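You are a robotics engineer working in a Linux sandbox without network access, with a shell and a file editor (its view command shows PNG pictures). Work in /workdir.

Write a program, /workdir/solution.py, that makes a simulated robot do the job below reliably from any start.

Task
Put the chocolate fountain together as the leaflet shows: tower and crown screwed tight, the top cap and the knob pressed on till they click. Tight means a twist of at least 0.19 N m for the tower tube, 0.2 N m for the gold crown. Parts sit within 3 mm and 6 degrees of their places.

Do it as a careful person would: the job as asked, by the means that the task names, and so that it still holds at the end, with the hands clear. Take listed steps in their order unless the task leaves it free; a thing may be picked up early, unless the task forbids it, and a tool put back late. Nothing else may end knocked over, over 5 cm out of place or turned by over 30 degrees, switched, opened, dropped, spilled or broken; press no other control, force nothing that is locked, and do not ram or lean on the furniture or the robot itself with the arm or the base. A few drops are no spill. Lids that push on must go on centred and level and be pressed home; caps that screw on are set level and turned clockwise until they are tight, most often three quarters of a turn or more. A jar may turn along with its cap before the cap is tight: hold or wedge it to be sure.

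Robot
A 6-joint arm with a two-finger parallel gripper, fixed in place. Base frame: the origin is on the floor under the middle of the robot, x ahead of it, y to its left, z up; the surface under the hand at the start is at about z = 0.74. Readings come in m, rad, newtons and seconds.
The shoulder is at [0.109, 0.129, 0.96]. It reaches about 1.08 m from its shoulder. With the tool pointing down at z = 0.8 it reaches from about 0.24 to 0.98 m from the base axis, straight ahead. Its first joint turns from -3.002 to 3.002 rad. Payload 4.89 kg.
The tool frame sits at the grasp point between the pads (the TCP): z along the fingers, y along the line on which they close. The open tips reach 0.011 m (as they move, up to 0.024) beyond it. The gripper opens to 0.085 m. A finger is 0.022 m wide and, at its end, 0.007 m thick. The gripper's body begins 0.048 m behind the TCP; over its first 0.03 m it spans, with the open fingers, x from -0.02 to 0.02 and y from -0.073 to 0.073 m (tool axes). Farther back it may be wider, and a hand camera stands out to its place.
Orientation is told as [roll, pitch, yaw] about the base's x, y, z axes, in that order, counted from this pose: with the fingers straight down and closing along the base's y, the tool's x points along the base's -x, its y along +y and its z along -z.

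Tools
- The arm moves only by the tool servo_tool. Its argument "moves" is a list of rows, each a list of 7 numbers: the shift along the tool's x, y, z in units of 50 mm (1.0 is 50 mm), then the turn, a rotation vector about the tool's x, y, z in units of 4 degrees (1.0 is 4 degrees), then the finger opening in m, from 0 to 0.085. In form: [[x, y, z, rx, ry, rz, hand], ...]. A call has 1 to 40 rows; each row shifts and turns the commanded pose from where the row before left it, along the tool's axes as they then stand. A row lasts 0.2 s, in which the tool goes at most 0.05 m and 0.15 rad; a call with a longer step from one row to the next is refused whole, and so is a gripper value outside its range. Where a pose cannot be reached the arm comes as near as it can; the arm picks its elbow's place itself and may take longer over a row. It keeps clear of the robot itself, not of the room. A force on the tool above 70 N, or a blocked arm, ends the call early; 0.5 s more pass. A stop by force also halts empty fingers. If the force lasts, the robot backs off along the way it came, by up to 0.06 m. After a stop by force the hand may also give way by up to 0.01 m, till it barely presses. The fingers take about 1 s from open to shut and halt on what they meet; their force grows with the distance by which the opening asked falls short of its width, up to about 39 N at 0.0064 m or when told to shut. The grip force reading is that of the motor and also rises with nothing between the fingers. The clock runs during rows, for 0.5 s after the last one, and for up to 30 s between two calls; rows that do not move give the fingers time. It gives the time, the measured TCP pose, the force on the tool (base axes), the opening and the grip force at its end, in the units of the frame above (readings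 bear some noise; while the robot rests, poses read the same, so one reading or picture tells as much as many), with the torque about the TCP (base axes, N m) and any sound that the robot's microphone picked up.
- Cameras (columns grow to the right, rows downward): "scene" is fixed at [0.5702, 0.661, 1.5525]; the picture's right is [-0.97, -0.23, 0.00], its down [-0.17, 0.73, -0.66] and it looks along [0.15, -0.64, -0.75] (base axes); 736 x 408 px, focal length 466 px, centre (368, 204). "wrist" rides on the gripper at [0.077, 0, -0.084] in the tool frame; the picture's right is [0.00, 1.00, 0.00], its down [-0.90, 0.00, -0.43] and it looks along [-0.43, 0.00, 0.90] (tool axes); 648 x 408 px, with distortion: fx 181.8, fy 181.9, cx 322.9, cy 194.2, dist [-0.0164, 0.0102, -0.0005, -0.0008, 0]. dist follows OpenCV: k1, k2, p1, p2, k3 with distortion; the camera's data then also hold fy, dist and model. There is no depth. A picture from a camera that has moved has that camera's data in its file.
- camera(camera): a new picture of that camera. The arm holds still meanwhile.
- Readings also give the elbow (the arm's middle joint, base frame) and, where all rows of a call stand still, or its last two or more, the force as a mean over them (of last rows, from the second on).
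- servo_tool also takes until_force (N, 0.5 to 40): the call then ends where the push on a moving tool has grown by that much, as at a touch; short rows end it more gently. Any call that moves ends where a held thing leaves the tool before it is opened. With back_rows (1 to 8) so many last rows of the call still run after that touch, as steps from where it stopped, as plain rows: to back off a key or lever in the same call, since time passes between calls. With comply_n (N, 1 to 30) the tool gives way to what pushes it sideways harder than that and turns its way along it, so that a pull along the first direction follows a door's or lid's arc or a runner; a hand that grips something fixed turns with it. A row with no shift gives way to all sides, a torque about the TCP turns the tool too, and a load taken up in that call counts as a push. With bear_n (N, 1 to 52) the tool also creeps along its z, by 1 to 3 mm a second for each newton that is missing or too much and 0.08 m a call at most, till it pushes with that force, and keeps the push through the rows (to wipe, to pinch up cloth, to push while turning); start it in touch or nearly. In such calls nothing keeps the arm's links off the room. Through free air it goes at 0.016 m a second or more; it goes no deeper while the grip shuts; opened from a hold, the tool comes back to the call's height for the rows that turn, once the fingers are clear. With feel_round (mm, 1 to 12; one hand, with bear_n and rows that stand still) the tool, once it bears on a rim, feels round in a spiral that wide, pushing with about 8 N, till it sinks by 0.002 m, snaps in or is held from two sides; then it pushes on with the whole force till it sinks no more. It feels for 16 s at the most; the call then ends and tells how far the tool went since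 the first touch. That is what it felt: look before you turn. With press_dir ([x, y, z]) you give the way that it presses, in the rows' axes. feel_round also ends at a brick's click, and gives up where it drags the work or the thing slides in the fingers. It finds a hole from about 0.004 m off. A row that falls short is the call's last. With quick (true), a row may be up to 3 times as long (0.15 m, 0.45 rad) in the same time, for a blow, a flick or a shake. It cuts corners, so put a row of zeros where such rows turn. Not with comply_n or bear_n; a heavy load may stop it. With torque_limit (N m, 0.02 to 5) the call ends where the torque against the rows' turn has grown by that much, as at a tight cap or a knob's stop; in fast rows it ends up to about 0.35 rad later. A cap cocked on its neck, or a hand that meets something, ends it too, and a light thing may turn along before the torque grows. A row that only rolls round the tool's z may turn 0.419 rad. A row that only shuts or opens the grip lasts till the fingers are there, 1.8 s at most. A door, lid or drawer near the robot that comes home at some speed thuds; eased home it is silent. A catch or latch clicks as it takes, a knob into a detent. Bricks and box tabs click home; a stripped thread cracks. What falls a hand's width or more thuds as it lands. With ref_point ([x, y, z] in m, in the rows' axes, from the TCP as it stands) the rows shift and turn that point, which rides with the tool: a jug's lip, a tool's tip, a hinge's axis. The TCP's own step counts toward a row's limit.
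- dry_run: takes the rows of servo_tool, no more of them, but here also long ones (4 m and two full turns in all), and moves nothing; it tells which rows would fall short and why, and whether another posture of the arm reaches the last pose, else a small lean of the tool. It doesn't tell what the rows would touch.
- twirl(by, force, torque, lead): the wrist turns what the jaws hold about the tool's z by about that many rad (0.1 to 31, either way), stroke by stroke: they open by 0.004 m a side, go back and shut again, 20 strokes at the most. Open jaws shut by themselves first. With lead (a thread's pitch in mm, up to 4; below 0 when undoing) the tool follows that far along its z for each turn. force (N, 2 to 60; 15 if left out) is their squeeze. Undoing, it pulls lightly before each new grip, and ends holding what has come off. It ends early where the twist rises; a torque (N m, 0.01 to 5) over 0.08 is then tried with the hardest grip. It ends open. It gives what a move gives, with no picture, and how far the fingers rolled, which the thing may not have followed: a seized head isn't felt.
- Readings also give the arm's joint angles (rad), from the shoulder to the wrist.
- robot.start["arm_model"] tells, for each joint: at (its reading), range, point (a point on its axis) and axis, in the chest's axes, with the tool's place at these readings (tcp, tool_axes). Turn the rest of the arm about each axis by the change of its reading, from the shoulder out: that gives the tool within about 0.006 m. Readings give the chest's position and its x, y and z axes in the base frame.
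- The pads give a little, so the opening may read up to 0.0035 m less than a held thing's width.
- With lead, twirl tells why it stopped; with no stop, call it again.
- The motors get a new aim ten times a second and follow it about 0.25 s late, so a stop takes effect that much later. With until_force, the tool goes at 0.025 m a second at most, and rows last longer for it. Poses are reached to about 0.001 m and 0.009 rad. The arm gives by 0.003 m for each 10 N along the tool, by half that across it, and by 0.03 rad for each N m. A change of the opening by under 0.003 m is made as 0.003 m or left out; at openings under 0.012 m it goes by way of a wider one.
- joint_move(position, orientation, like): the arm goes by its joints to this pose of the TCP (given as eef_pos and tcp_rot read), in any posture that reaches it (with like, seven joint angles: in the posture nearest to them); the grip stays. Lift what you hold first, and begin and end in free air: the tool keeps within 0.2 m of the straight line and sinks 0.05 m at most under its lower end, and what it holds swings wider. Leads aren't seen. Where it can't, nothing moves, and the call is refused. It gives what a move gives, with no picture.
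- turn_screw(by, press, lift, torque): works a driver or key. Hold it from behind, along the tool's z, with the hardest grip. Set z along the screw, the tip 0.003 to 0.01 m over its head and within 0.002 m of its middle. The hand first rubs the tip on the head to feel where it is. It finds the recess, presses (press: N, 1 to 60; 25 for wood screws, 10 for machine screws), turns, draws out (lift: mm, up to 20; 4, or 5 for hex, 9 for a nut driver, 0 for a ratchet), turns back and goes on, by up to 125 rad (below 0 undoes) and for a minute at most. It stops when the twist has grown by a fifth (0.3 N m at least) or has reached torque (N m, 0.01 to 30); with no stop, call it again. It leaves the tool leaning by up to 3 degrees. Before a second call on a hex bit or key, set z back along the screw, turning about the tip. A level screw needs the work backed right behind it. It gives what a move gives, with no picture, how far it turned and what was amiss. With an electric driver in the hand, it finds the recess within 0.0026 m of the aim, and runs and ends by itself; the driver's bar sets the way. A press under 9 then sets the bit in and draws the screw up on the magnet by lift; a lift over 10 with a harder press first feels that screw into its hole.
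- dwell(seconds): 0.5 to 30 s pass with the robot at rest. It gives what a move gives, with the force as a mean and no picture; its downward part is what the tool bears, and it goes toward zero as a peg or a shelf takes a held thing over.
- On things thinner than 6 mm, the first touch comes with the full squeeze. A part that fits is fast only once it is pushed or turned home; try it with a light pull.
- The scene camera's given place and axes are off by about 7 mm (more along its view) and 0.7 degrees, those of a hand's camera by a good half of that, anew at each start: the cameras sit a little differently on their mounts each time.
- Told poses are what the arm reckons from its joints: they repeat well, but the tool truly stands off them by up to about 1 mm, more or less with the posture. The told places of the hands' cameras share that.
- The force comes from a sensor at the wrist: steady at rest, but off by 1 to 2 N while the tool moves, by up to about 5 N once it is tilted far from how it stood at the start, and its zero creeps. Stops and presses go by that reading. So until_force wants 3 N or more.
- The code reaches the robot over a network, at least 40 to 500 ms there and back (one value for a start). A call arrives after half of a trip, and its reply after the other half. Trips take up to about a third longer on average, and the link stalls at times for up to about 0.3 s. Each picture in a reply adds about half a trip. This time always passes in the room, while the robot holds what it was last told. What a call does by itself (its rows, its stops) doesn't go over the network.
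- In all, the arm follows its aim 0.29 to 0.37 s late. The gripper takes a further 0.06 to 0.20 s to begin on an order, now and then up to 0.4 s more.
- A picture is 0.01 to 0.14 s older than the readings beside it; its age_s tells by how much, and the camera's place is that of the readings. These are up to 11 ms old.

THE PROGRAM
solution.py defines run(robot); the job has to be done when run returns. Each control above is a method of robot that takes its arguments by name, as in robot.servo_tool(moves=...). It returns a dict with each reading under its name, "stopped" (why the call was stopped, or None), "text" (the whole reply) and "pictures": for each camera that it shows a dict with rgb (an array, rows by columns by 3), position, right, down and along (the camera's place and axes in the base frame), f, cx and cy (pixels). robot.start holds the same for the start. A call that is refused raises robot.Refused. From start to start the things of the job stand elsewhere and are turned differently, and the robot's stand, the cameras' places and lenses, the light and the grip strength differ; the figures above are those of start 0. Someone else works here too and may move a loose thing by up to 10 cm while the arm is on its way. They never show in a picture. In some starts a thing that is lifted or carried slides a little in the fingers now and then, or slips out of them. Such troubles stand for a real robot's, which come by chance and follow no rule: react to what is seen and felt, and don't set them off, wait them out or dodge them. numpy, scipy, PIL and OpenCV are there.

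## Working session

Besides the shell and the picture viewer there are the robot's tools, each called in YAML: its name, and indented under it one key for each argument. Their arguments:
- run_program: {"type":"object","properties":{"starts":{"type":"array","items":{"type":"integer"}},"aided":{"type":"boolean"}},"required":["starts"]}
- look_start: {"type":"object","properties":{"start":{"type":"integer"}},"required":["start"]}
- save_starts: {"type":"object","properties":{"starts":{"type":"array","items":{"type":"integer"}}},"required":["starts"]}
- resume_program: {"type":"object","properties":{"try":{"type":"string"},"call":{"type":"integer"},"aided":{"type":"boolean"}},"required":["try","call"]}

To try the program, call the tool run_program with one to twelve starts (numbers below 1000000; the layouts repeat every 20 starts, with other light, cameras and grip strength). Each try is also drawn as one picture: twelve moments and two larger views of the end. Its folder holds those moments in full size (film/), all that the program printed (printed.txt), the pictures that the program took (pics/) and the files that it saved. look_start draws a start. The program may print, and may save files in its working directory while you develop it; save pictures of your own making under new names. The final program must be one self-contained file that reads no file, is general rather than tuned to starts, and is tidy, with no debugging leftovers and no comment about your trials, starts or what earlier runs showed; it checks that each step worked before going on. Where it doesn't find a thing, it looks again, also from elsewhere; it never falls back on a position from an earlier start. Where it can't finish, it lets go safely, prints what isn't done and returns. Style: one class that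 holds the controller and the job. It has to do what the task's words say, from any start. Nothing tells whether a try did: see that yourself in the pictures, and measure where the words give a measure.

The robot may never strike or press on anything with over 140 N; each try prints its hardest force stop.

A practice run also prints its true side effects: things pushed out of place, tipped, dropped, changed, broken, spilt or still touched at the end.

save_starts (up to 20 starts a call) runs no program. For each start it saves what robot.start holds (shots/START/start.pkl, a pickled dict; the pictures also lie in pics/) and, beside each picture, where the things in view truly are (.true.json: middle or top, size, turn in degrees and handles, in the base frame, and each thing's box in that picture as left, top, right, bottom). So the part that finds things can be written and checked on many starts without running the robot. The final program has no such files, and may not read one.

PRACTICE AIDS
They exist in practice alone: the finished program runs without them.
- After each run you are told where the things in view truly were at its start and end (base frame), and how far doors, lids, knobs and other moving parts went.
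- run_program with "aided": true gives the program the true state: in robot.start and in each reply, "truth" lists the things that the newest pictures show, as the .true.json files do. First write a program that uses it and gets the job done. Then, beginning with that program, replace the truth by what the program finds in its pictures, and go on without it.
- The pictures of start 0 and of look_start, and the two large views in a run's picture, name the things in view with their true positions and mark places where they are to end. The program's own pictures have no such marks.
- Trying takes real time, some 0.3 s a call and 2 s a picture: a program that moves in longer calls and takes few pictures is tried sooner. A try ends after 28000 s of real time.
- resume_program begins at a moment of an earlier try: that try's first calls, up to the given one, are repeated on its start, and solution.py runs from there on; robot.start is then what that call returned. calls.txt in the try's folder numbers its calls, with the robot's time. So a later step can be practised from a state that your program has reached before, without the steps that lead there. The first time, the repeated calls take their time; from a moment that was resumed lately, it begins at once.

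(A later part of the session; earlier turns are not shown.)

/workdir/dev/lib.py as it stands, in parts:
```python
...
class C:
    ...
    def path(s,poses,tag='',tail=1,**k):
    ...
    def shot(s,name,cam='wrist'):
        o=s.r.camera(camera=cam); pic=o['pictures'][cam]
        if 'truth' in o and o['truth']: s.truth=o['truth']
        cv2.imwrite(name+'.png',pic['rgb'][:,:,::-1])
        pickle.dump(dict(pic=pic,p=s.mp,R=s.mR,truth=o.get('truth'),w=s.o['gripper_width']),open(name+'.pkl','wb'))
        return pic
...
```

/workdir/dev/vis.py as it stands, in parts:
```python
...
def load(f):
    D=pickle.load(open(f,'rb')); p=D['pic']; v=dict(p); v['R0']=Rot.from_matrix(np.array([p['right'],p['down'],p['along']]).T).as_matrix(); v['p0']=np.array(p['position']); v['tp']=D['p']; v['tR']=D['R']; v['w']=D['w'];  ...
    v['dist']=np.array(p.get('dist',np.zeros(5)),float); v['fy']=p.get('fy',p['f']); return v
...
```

```bash
cd /workdir; mkdir -p /tmp/v; cat > /tmp/m.py <<'E'
import pickle,numpy as np,cv2
for cam in ('scene','wrist'):
    ims=[]
    for s in range(20):
        d=pickle.load(open(f'shots/{s}/start.pkl','rb'))
        p=d[cam] if cam in d else d['pictures'][cam]
        im=cv2.resize(p['rgb'][:,:,::-1],(460,270),interpolation=cv2.INTER_AREA); cv2.putText(im,f"{s} f{p['f']:.0f} {p['rgb'].shape[1]}x{p['rgb'].shape[0]}",(3,14),0,0.5,(0,255,0),1); ims.append(im)
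    cv2.imwrite(f'/tmp/v/{cam}.png',np.vstack([np.hstack(ims[i:i+4]) for i in range(0,20,4)]))
print(d.keys())
E
python /tmp/m.py
```

```text
dict_keys(['stopped', 'text', 'time_s', 'eef_pos', 'tcp_rot', 'contact_force', 'torque', 'gripper_width', 'gripper_force', 'joint angles', 'elbow', 'chest position', 'chest axes', 'pictures', 'arm_model'])
```

View /tmp/v/scene.png

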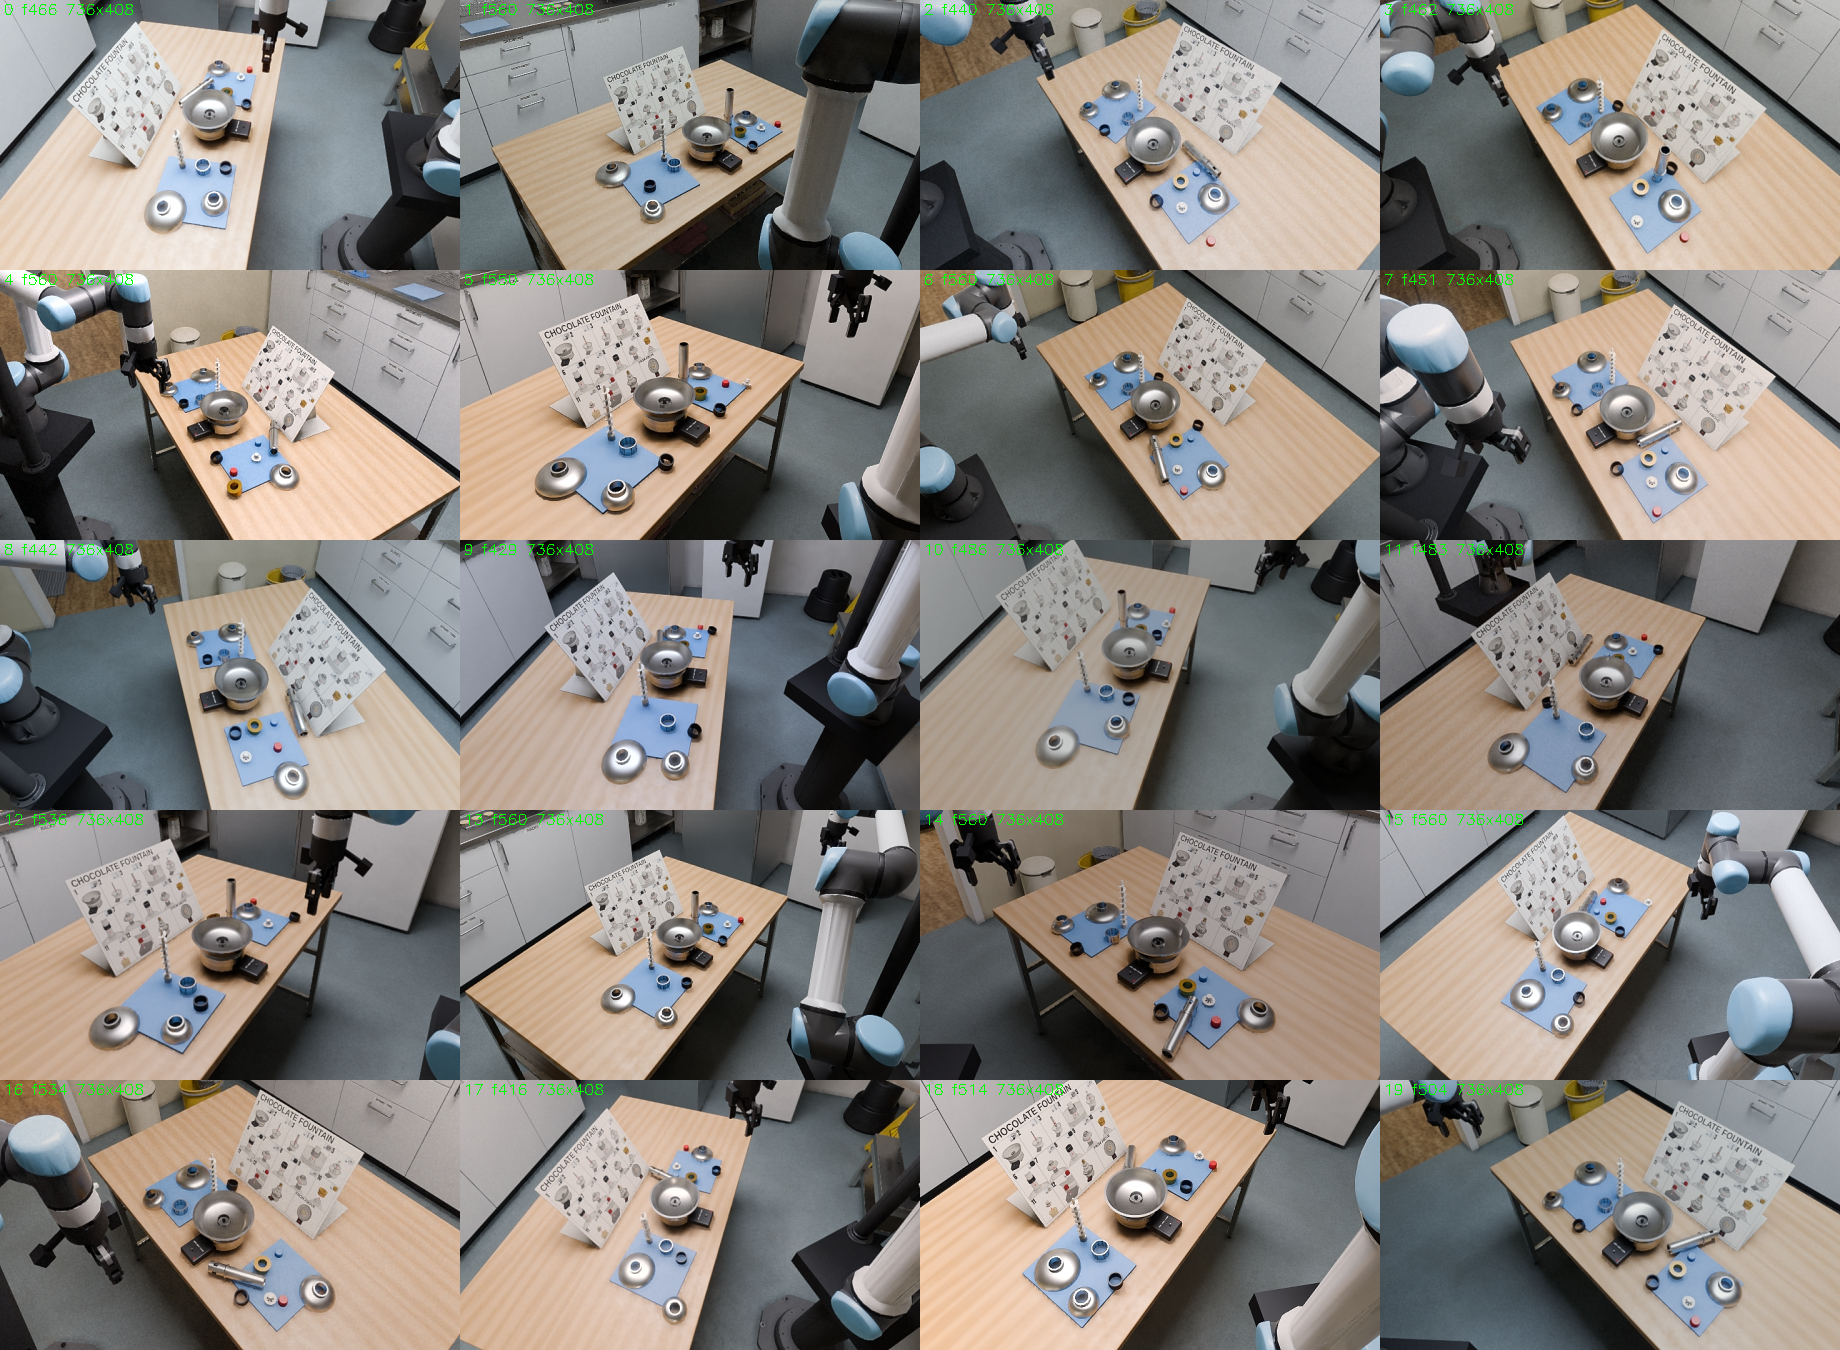

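View /tmp/v/wrist.png

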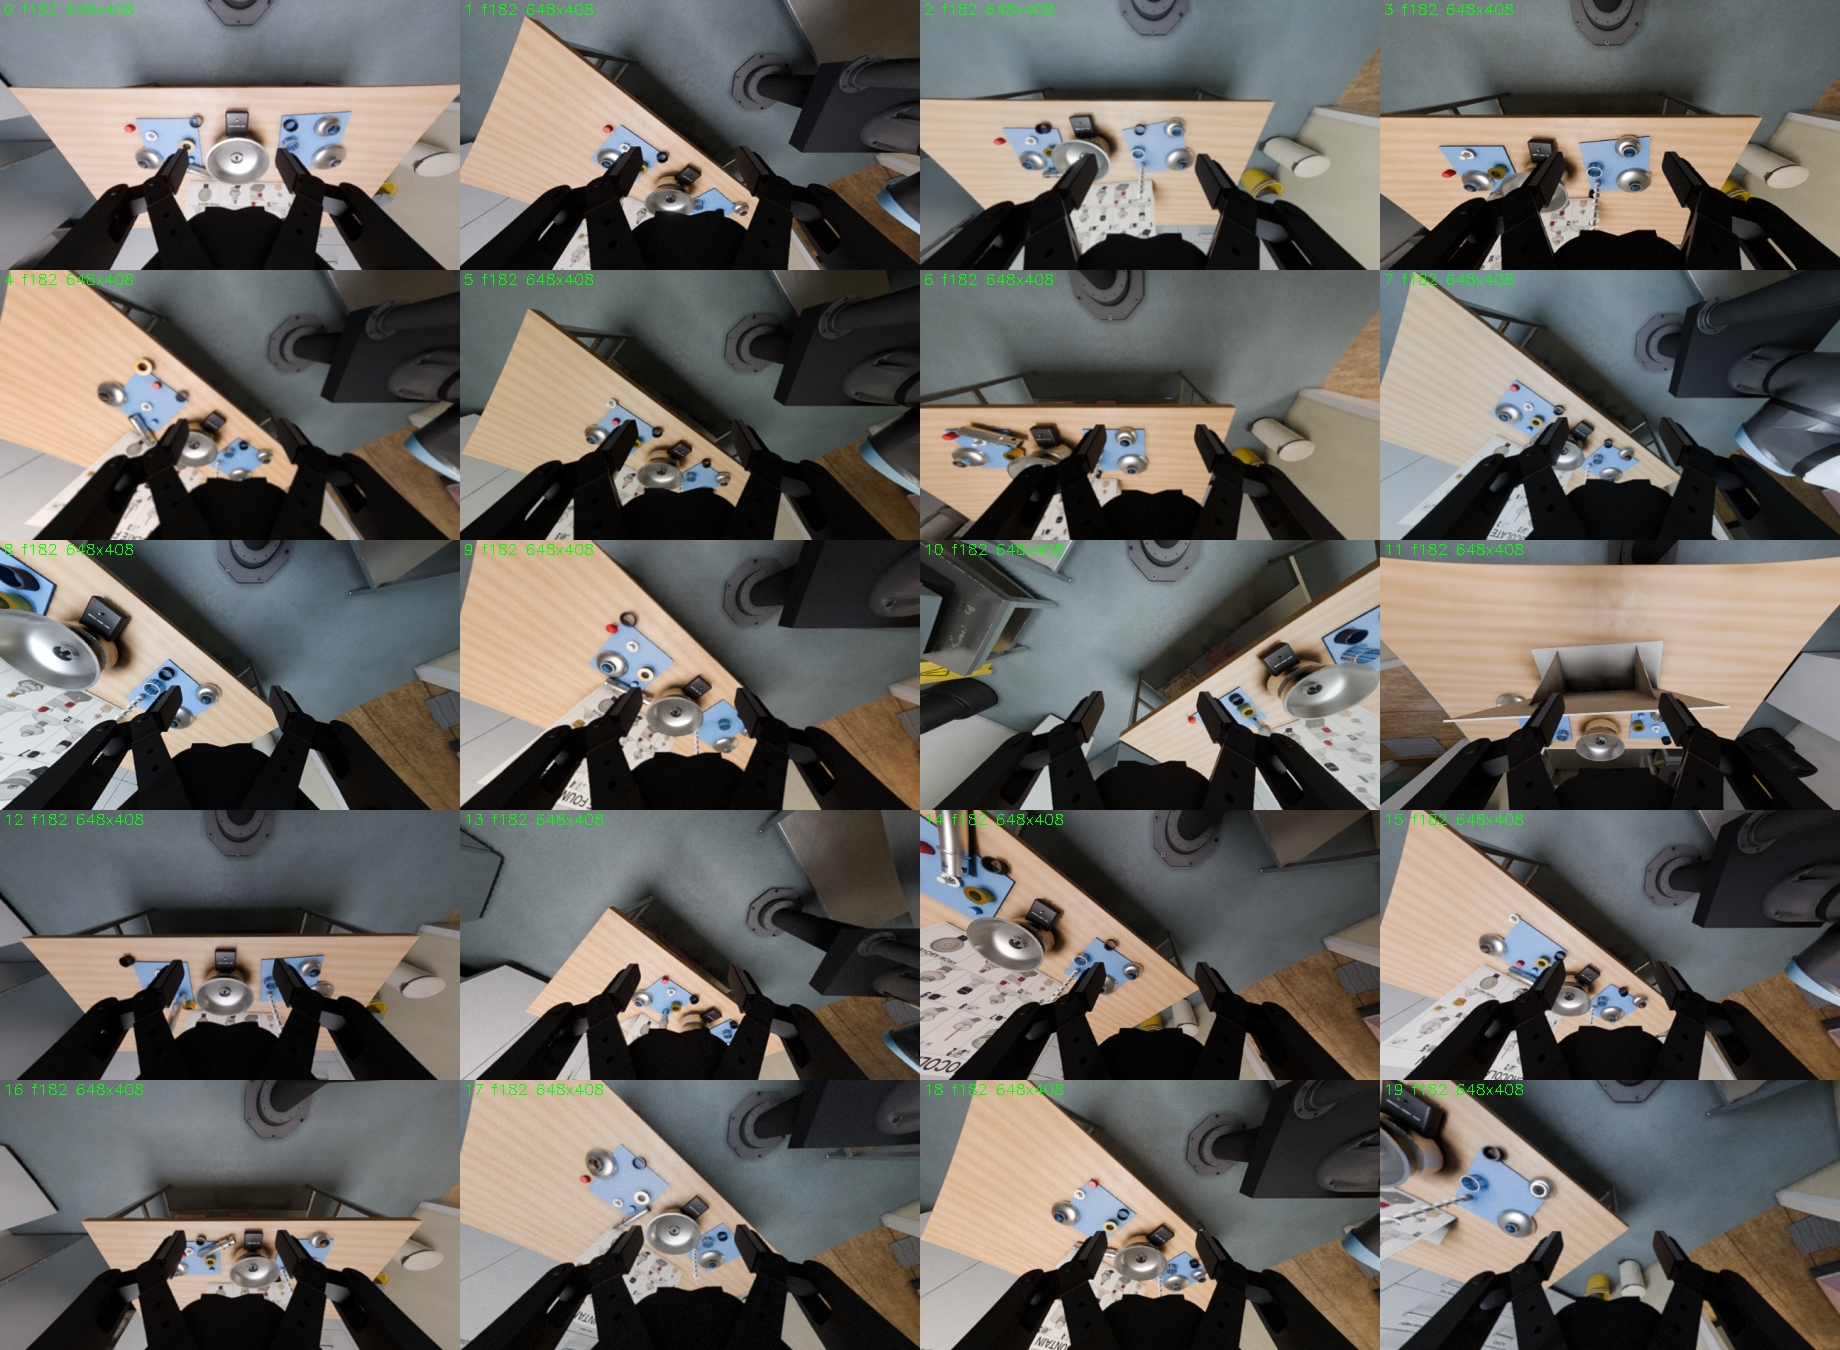

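```bash
cd /workdir; grep -il leaflet -r shots/*/pics/*.json runs/*/printed.txt runs/*/calls.txt | head; python - <<'E'
import pickle,numpy as np,cv2,sys
sys.path.insert(0,'dev')
d=pickle.load(open('shots/5/start.pkl','rb'))
print({k:(v if k!='rgb' else v.shape) for k,v in d['pictures']['wrist'].items()})
print({k:(v if k!='rgb' else v.shape) for k,v in d['pictures']['scene'].items()})
print(d['text']); print(d['arm_model'])
a=cv2.resize(d['pictures']['scene']['rgb'][:,:,::-1],None,fx=2.4,fy=2.4,interpolation=cv2.INTER_CUBIC)
cv2.imwrite('/tmp/v/a.png',a)
E
```

```text
shots/11/pics/000_scene.true.json
shots/11/pics/000_wrist.true.json
runs/004_start18/printed.txt
{'position': array([-0.0377, -0.5232,  1.1589]), 'right': array([-1.1e-03,  1.0e+00, -8.0e-04]), 'down': array([0.9035, 0.0012, 0.4285]), 'along': array([ 4.285e-01, -2.000e-04, -9.035e-01]), 'f': 181.8, 'cx': 322.9, 'cy': 194.2, 'fy': 181.9, 'dist': array([-0.0164,  0.0102, -0.0005, -0.0008,  0.    ]), 'model': 'radial', 'age_s': 0.047, 'rgb': (408, 648, 3)}
{'position': array([0.5602, 0.2489, 1.4172]), 'right': array([-0.9881,  0.1537,  0.    ]), 'down': array([ 0.0884,  0.5682, -0.8181]), 'along': array([-0.1257, -0.8084, -0.575 ]), 'f': 549.6, 'cx': 368.0, 'cy': 204.0, 'age_s': 0.03, 'rgb': (408, 736, 3)}
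time_s: 0.0
eef_pos: [0.0392, -0.5232, 1.0741]
tcp_rot: [0.0, 0.0, 0.0]
contact_force: [0.0, 0.0, 0.0]
torque: [0.0, 0.0, 0.0]
gripper_width: 0.0851
gripper_force: 0.0
joint angles: [-1.869, 0.047, 0.0, 1.7, 1.747, 1.571, -1.869]
elbow: [0.0611, -0.0209, 1.3851]
chest position: [-0.0, -0.0, 0.9599]
chest axes: [[1.0, 0.0002, 0.0], [-0.0002, 1.0, 0.0], [0.0, 0.0, 1.0]]
{'at': [-1.86925, 0.04712, 0.0, 1.69908, 1.74707, 1.57097, -1.86925], 'range': [[-2.96706, 2.96706], [-1.65806, 1.95477], [0.0, 0.0], [0.03491, 2.86234], [-1.15192, 4.76475], [-2.96706, 2.96706], [-3.05433, 3.05433]], 'point': [[0.06, 0.0, 0.0], [0.1919, -0.0406, 0.0], [0.1919, -0.0406, 0.0], [0.0608, -0.0212, 0.4245], [-0.0527, -0.3901, 0.3561], [0.0687, -0.4275, 0.3561], [0.0392, -0.5231, 0.2561]], 'axis': [[0.0, 0.0, 1.0], [0.9558, -0.2941, 0.0], [0.0, 0.0, 0.0], [0.9558, -0.2941, 0.0], [-0.9558, 0.2941, 0.0], [0.2941, 0.9558, -0.0007], [-0.0003, -0.0007, -1.0]], 'slides': [False, False, False, False, False, False, False], 'tcp': [0.0392, -0.5232, 0.1141], 'tool_axes': [[-1.0, 0.0, 0.0003], [0.0, 1.0, -0.0007], [-0.0003, -0.0007, -1.0]]}
```

View /tmp/v/a.png

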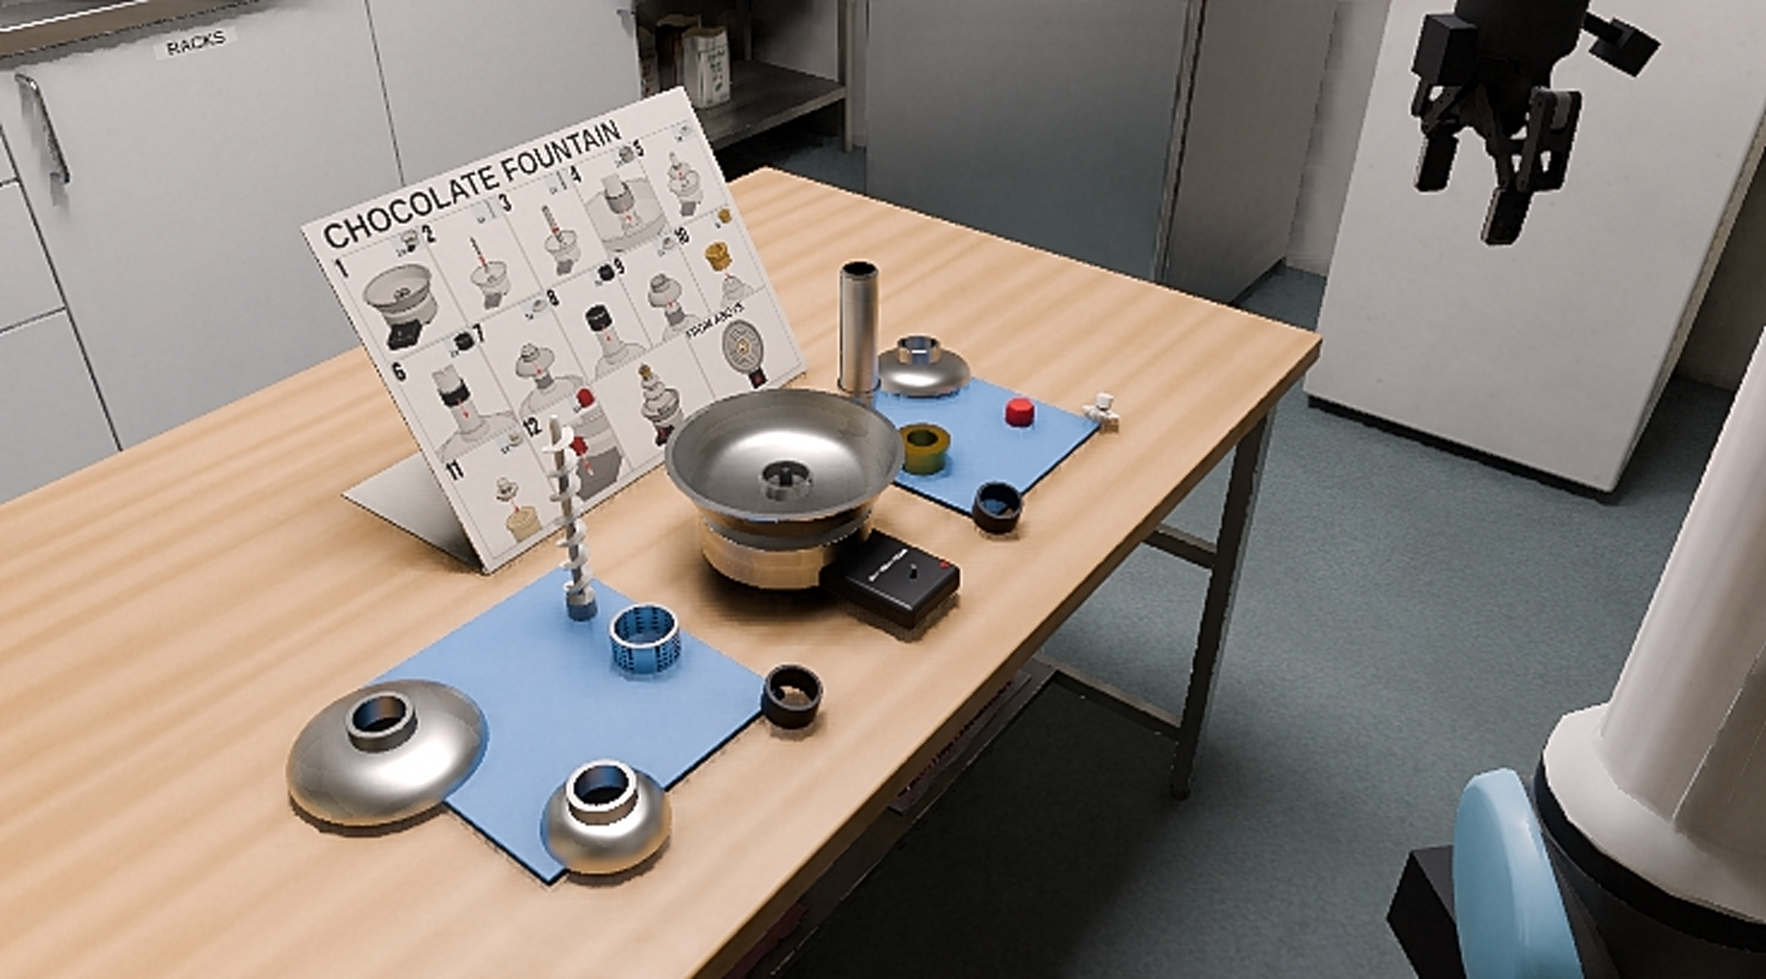

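```bash
cd /workdir; grep -i -o '{"name": "[^"]*leaflet[^}]*}' shots/11/pics/000_scene.true.json; grep -i leaflet runs/004_start18/printed.txt | head -3 | cut -c1-600; python - <<'E'
import pickle,numpy as np,cv2,sys
from scipy.optimize import least_squares
d=pickle.load(open('shots/5/start.pkl','rb'))['pictures']['scene']
uv=(np.array([(302,226),(683,87),(807,372),(486,573)])+0.5)/2.4-0.5
R=np.array([d['right'],d['down'],d['along']]).T
def P(x):
    c,s=np.cos(x[2]),np.sin(x[2]); e=np.array([c,s,0]); n=np.array([-s,c,0]); o=np.array([x[0],x[1],0.741])
    top=e*x[3]+[0,0,x[4]]
    return np.array([o+top+0.21*n,o+top-0.21*n,o-0.21*n,o+0.21*n])
def res(x):
    Q=(P(x)-d['position'])@R
    return (Q[:,:2]/Q[:,2:]*d['f']+[d['cx'],d['cy']]-uv).ravel()
r=least_squares(res,[0.65,-0.8,-0.7,0.12,0.26]); print(r.x,np.degrees(r.x[2]),r.fun)
E
```

```text
{"name": "fountain leaflet", "centre": [0.531, -0.253, 0.873], "size": [0.42, 0.193, 0.265], "yaw": 94.0, "tilt": 0, "foot_top_z": [0.74, 1.005], "box": [145, 49, 327, 258]}
{'name': 'fountain leaflet', 'centre': [0.633, -0.754, 0.873], 'size': [0.42, 0.193, 0.265], 'yaw': -134.0, 'tilt': 0, 'foot_top_z': [0.74, 1.005]}
[ 0.60373624 -0.7824218  -0.78704317  0.14226422  0.26538559] -45.09425182952885 [-0.88058475  1.25399635  0.70736376 -1.27512987  0.68116524 -1.9269289
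 -0.18709001  0.41443606]
```

```bash
cd /workdir; cat > dev/truth.py <<'E'
import json,numpy as np
def truth(s):
    T={}
    for c in ('scene','wrist'):
        for t in json.load(open(f'/workdir/shots/{s%20}/pics/000_{c}.true.json'))['things']:
            T[(t['name'],tuple(t['centre']))]=t
    return list(T.values())
def named(T,n): return [t for t in T if t['name']==n]
E
python - <<'E'
import sys; sys.path.insert(0,'dev')
from truth import *
def rel(a,b):
    y=np.radians(b['yaw']+90); R=np.array([[np.cos(y),np.sin(y)],[-np.sin(y),np.cos(y)]]); return np.round(R@(np.array(a['centre'][:2])-b['centre'][:2])*1e3)
for s in range(20):
    T=truth(s); g=lambda n:named(T,n)[0]
    print(s,len(T),rel(g('auger'),g('blue tier board')),g('auger')['yaw']-g('blue tier board')['yaw'],rel(g('tower tube'),g('blue peg board')),g('tower tube')['tilt'],rel(g('blue tier board'),g('fountain base')),rel(g('blue peg board'),g('fountain base')),g('blue tier board')['yaw']-g('fountain base')['yaw'],g('blue peg board')['yaw']-g('fountain base')['yaw'],g('blue tier board')['size'],g('blue peg board')['size'])
E
```

```text
0 14 [ 60. -75.] 0.0 [112.  81.] 96 [ 11. 264.] [  16. -228.] 4.0 0.0 [0.22, 0.24, 0.022] [0.2, 0.22, 0.024]Traceback (most recent call last):
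  File "<stdin>", line 7, in <module>
  File "<stdin>", line 6, in <lambda>
IndexError: list index out of range
```

```bash
cd /workdir; python - <<'E'
import sys; sys.path.insert(0,'dev')
from truth import *
def rel(a,b):
    y=np.radians(b['yaw']+90); R=np.array([[np.cos(y),np.sin(y)],[-np.sin(y),np.cos(y)]]); return np.round(R@(np.array(a['centre'][:2])-b['centre'][:2])*1e3)
for s in range(20):
    T=truth(s); g=lambda n:named(T,n)[0]
    try: print(s,len(T),rel(g('auger'),g('blue tier board')),g('auger')['yaw']-g('blue tier board')['yaw'],rel(g('tower tube'),g('blue peg board')),g('tower tube')['tilt'],rel(g('blue tier board'),g('fountain base')),rel(g('blue peg board'),g('fountain base')),g('blue tier board')['yaw']-g('fountain base')['yaw'],g('blue peg board')['yaw']-g('fountain base')['yaw'],g('blue tier board')['size'],g('blue peg board')['size'])
    except Exception as e: print(s,sorted(t['name'] for t in T))
E
```

```text
0 14 [ 60. -75.] 0.0 [112.  81.] 96 [ 11. 264.] [  16. -228.] 4.0 0.0 [0.22, 0.24, 0.022] [0.2, 0.22, 0.024]
1 ['auger', 'black spacer', 'black spacer', 'fountain base', 'gold crown', 'large fountain tier', 'middle fountain tier', 'pierced guard ring', 'red knob', 'small fountain tier', 'tower tube', 'white top cap']
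2 ['auger', 'black spacer', 'black spacer', 'blue tier board', 'fountain base', 'gold crown', 'large fountain tier', 'middle fountain tier', 'pierced guard ring', 'red knob', 'small fountain tier', 'tower tube', 'white top cap']
3 ['auger', 'black spacer', 'black spacer', 'blue tier board', 'fountain base', 'gold crown', 'large fountain tier', 'middle fountain tier', 'pierced guard ring', 'red knob', 'small fountain tier', 'tower tube', 'white top cap']
4 ['auger', 'black spacer', 'black spacer', 'fountain base', 'gold crown', 'large fountain tier', 'middle fountain tier', 'pierced guard ring', 'red knob', 'small fountain tier', 'tower tube', 'white top cap']
5 ['auger', 'black spacer', 'black spacer', 'fountain base', 'gold crown', 'large fountain tier', 'middle fountain tier', 'pierced guard ring', 'red knob', 'small fountain tier', 'tower tube', 'white top cap']
6 ['auger', 'black spacer', 'black spacer', 'fountain base', 'gold crown', 'large fountain tier', 'middle fountain tier', 'pierced guard ring', 'red knob', 'small fountain tier', 'tower tube', 'white top cap']
7 ['auger', 'black spacer', 'black spacer', 'fountain base', 'gold crown', 'large fountain tier', 'middle fountain tier', 'pierced guard ring', 'red knob', 'small fountain tier', 'tower tube', 'white top cap']
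8 ['auger', 'black spacer', 'black spacer', 'blue tier board', 'fountain base', 'gold crown', 'large fountain tier', 'middle fountain tier', 'pierced guard ring', 'red knob', 'small fountain tier', 'tower tube', 'white top cap']
9 ['auger', 'black spacer', 'black spacer', 'blue peg board', 'fountain base', 'gold crown', 'large fountain tier', 'middle fountain tier', 'pierced guard ring', 'red knob', 'small fountain tier', 'tower tube', 'white top cap']
10 ['auger', 'black spacer', 'black spacer', 'fountain base', 'gold crown', 'large fountain tier', 'middle fountain tier', 'pierced guard ring', 'red knob', 'small fountain tier', 'tower tube', 'white top cap']
11 ['auger', 'black spacer', 'black spacer', 'fountain base', 'fountain leaflet', 'gold crown', 'large fountain tier', 'middle fountain tier', 'pierced guard ring', 'red knob', 'small fountain tier', 'tower tube', 'white top cap']
12 ['auger', 'black spacer', 'black spacer', 'fountain base', 'gold crown', 'large fountain tier', 'middle fountain tier', 'pierced guard ring', 'red knob', 'small fountain tier', 'tower tube', 'white top cap']
13 ['auger', 'black spacer', 'black spacer', 'fountain base', 'gold crown', 'large fountain tier', 'middle fountain tier', 'pierced guard ring', 'red knob', 'small fountain tier', 'tower tube', 'white top cap']
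14 ['auger', 'black spacer', 'black spacer', 'fountain base', 'gold crown', 'large fountain tier', 'middle fountain tier', 'pierced guard ring', 'red knob', 'small fountain tier', 'tower tube', 'white top cap']
15 ['auger', 'black spacer', 'black spacer', 'fountain base', 'gold crown', 'large fountain tier', 'middle fountain tier', 'pierced guard ring', 'red knob', 'small fountain tier', 'tower tube', 'white top cap']
16 ['auger', 'black spacer', 'black spacer', 'fountain base', 'gold crown', 'large fountain tier', 'middle fountain tier', 'pierced guard ring', 'red knob', 'small fountain tier', 'tower tube', 'white top cap']
17 ['auger', 'black spacer', 'black spacer', 'blue peg board', 'fountain base', 'gold crown', 'large fountain tier', 'middle fountain tier', 'pierced guard ring', 'red knob', 'small fountain tier', 'tower tube', 'white top cap']
18 ['auger', 'black spacer', 'black spacer', 'blue peg board', 'fountain base', 'gold crown', 'large fountain tier', 'middle fountain tier', 'pierced guard ring', 'red knob', 'small fountain tier', 'tower tube', 'white top cap']
19 ['auger', 'black spacer', 'black spacer', 'fountain base', 'gold crown', 'large fountain tier', 'middle fountain tier', 'pierced guard ring', 'red knob', 'small fountain tier', 'tower tube', 'white top cap']
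```

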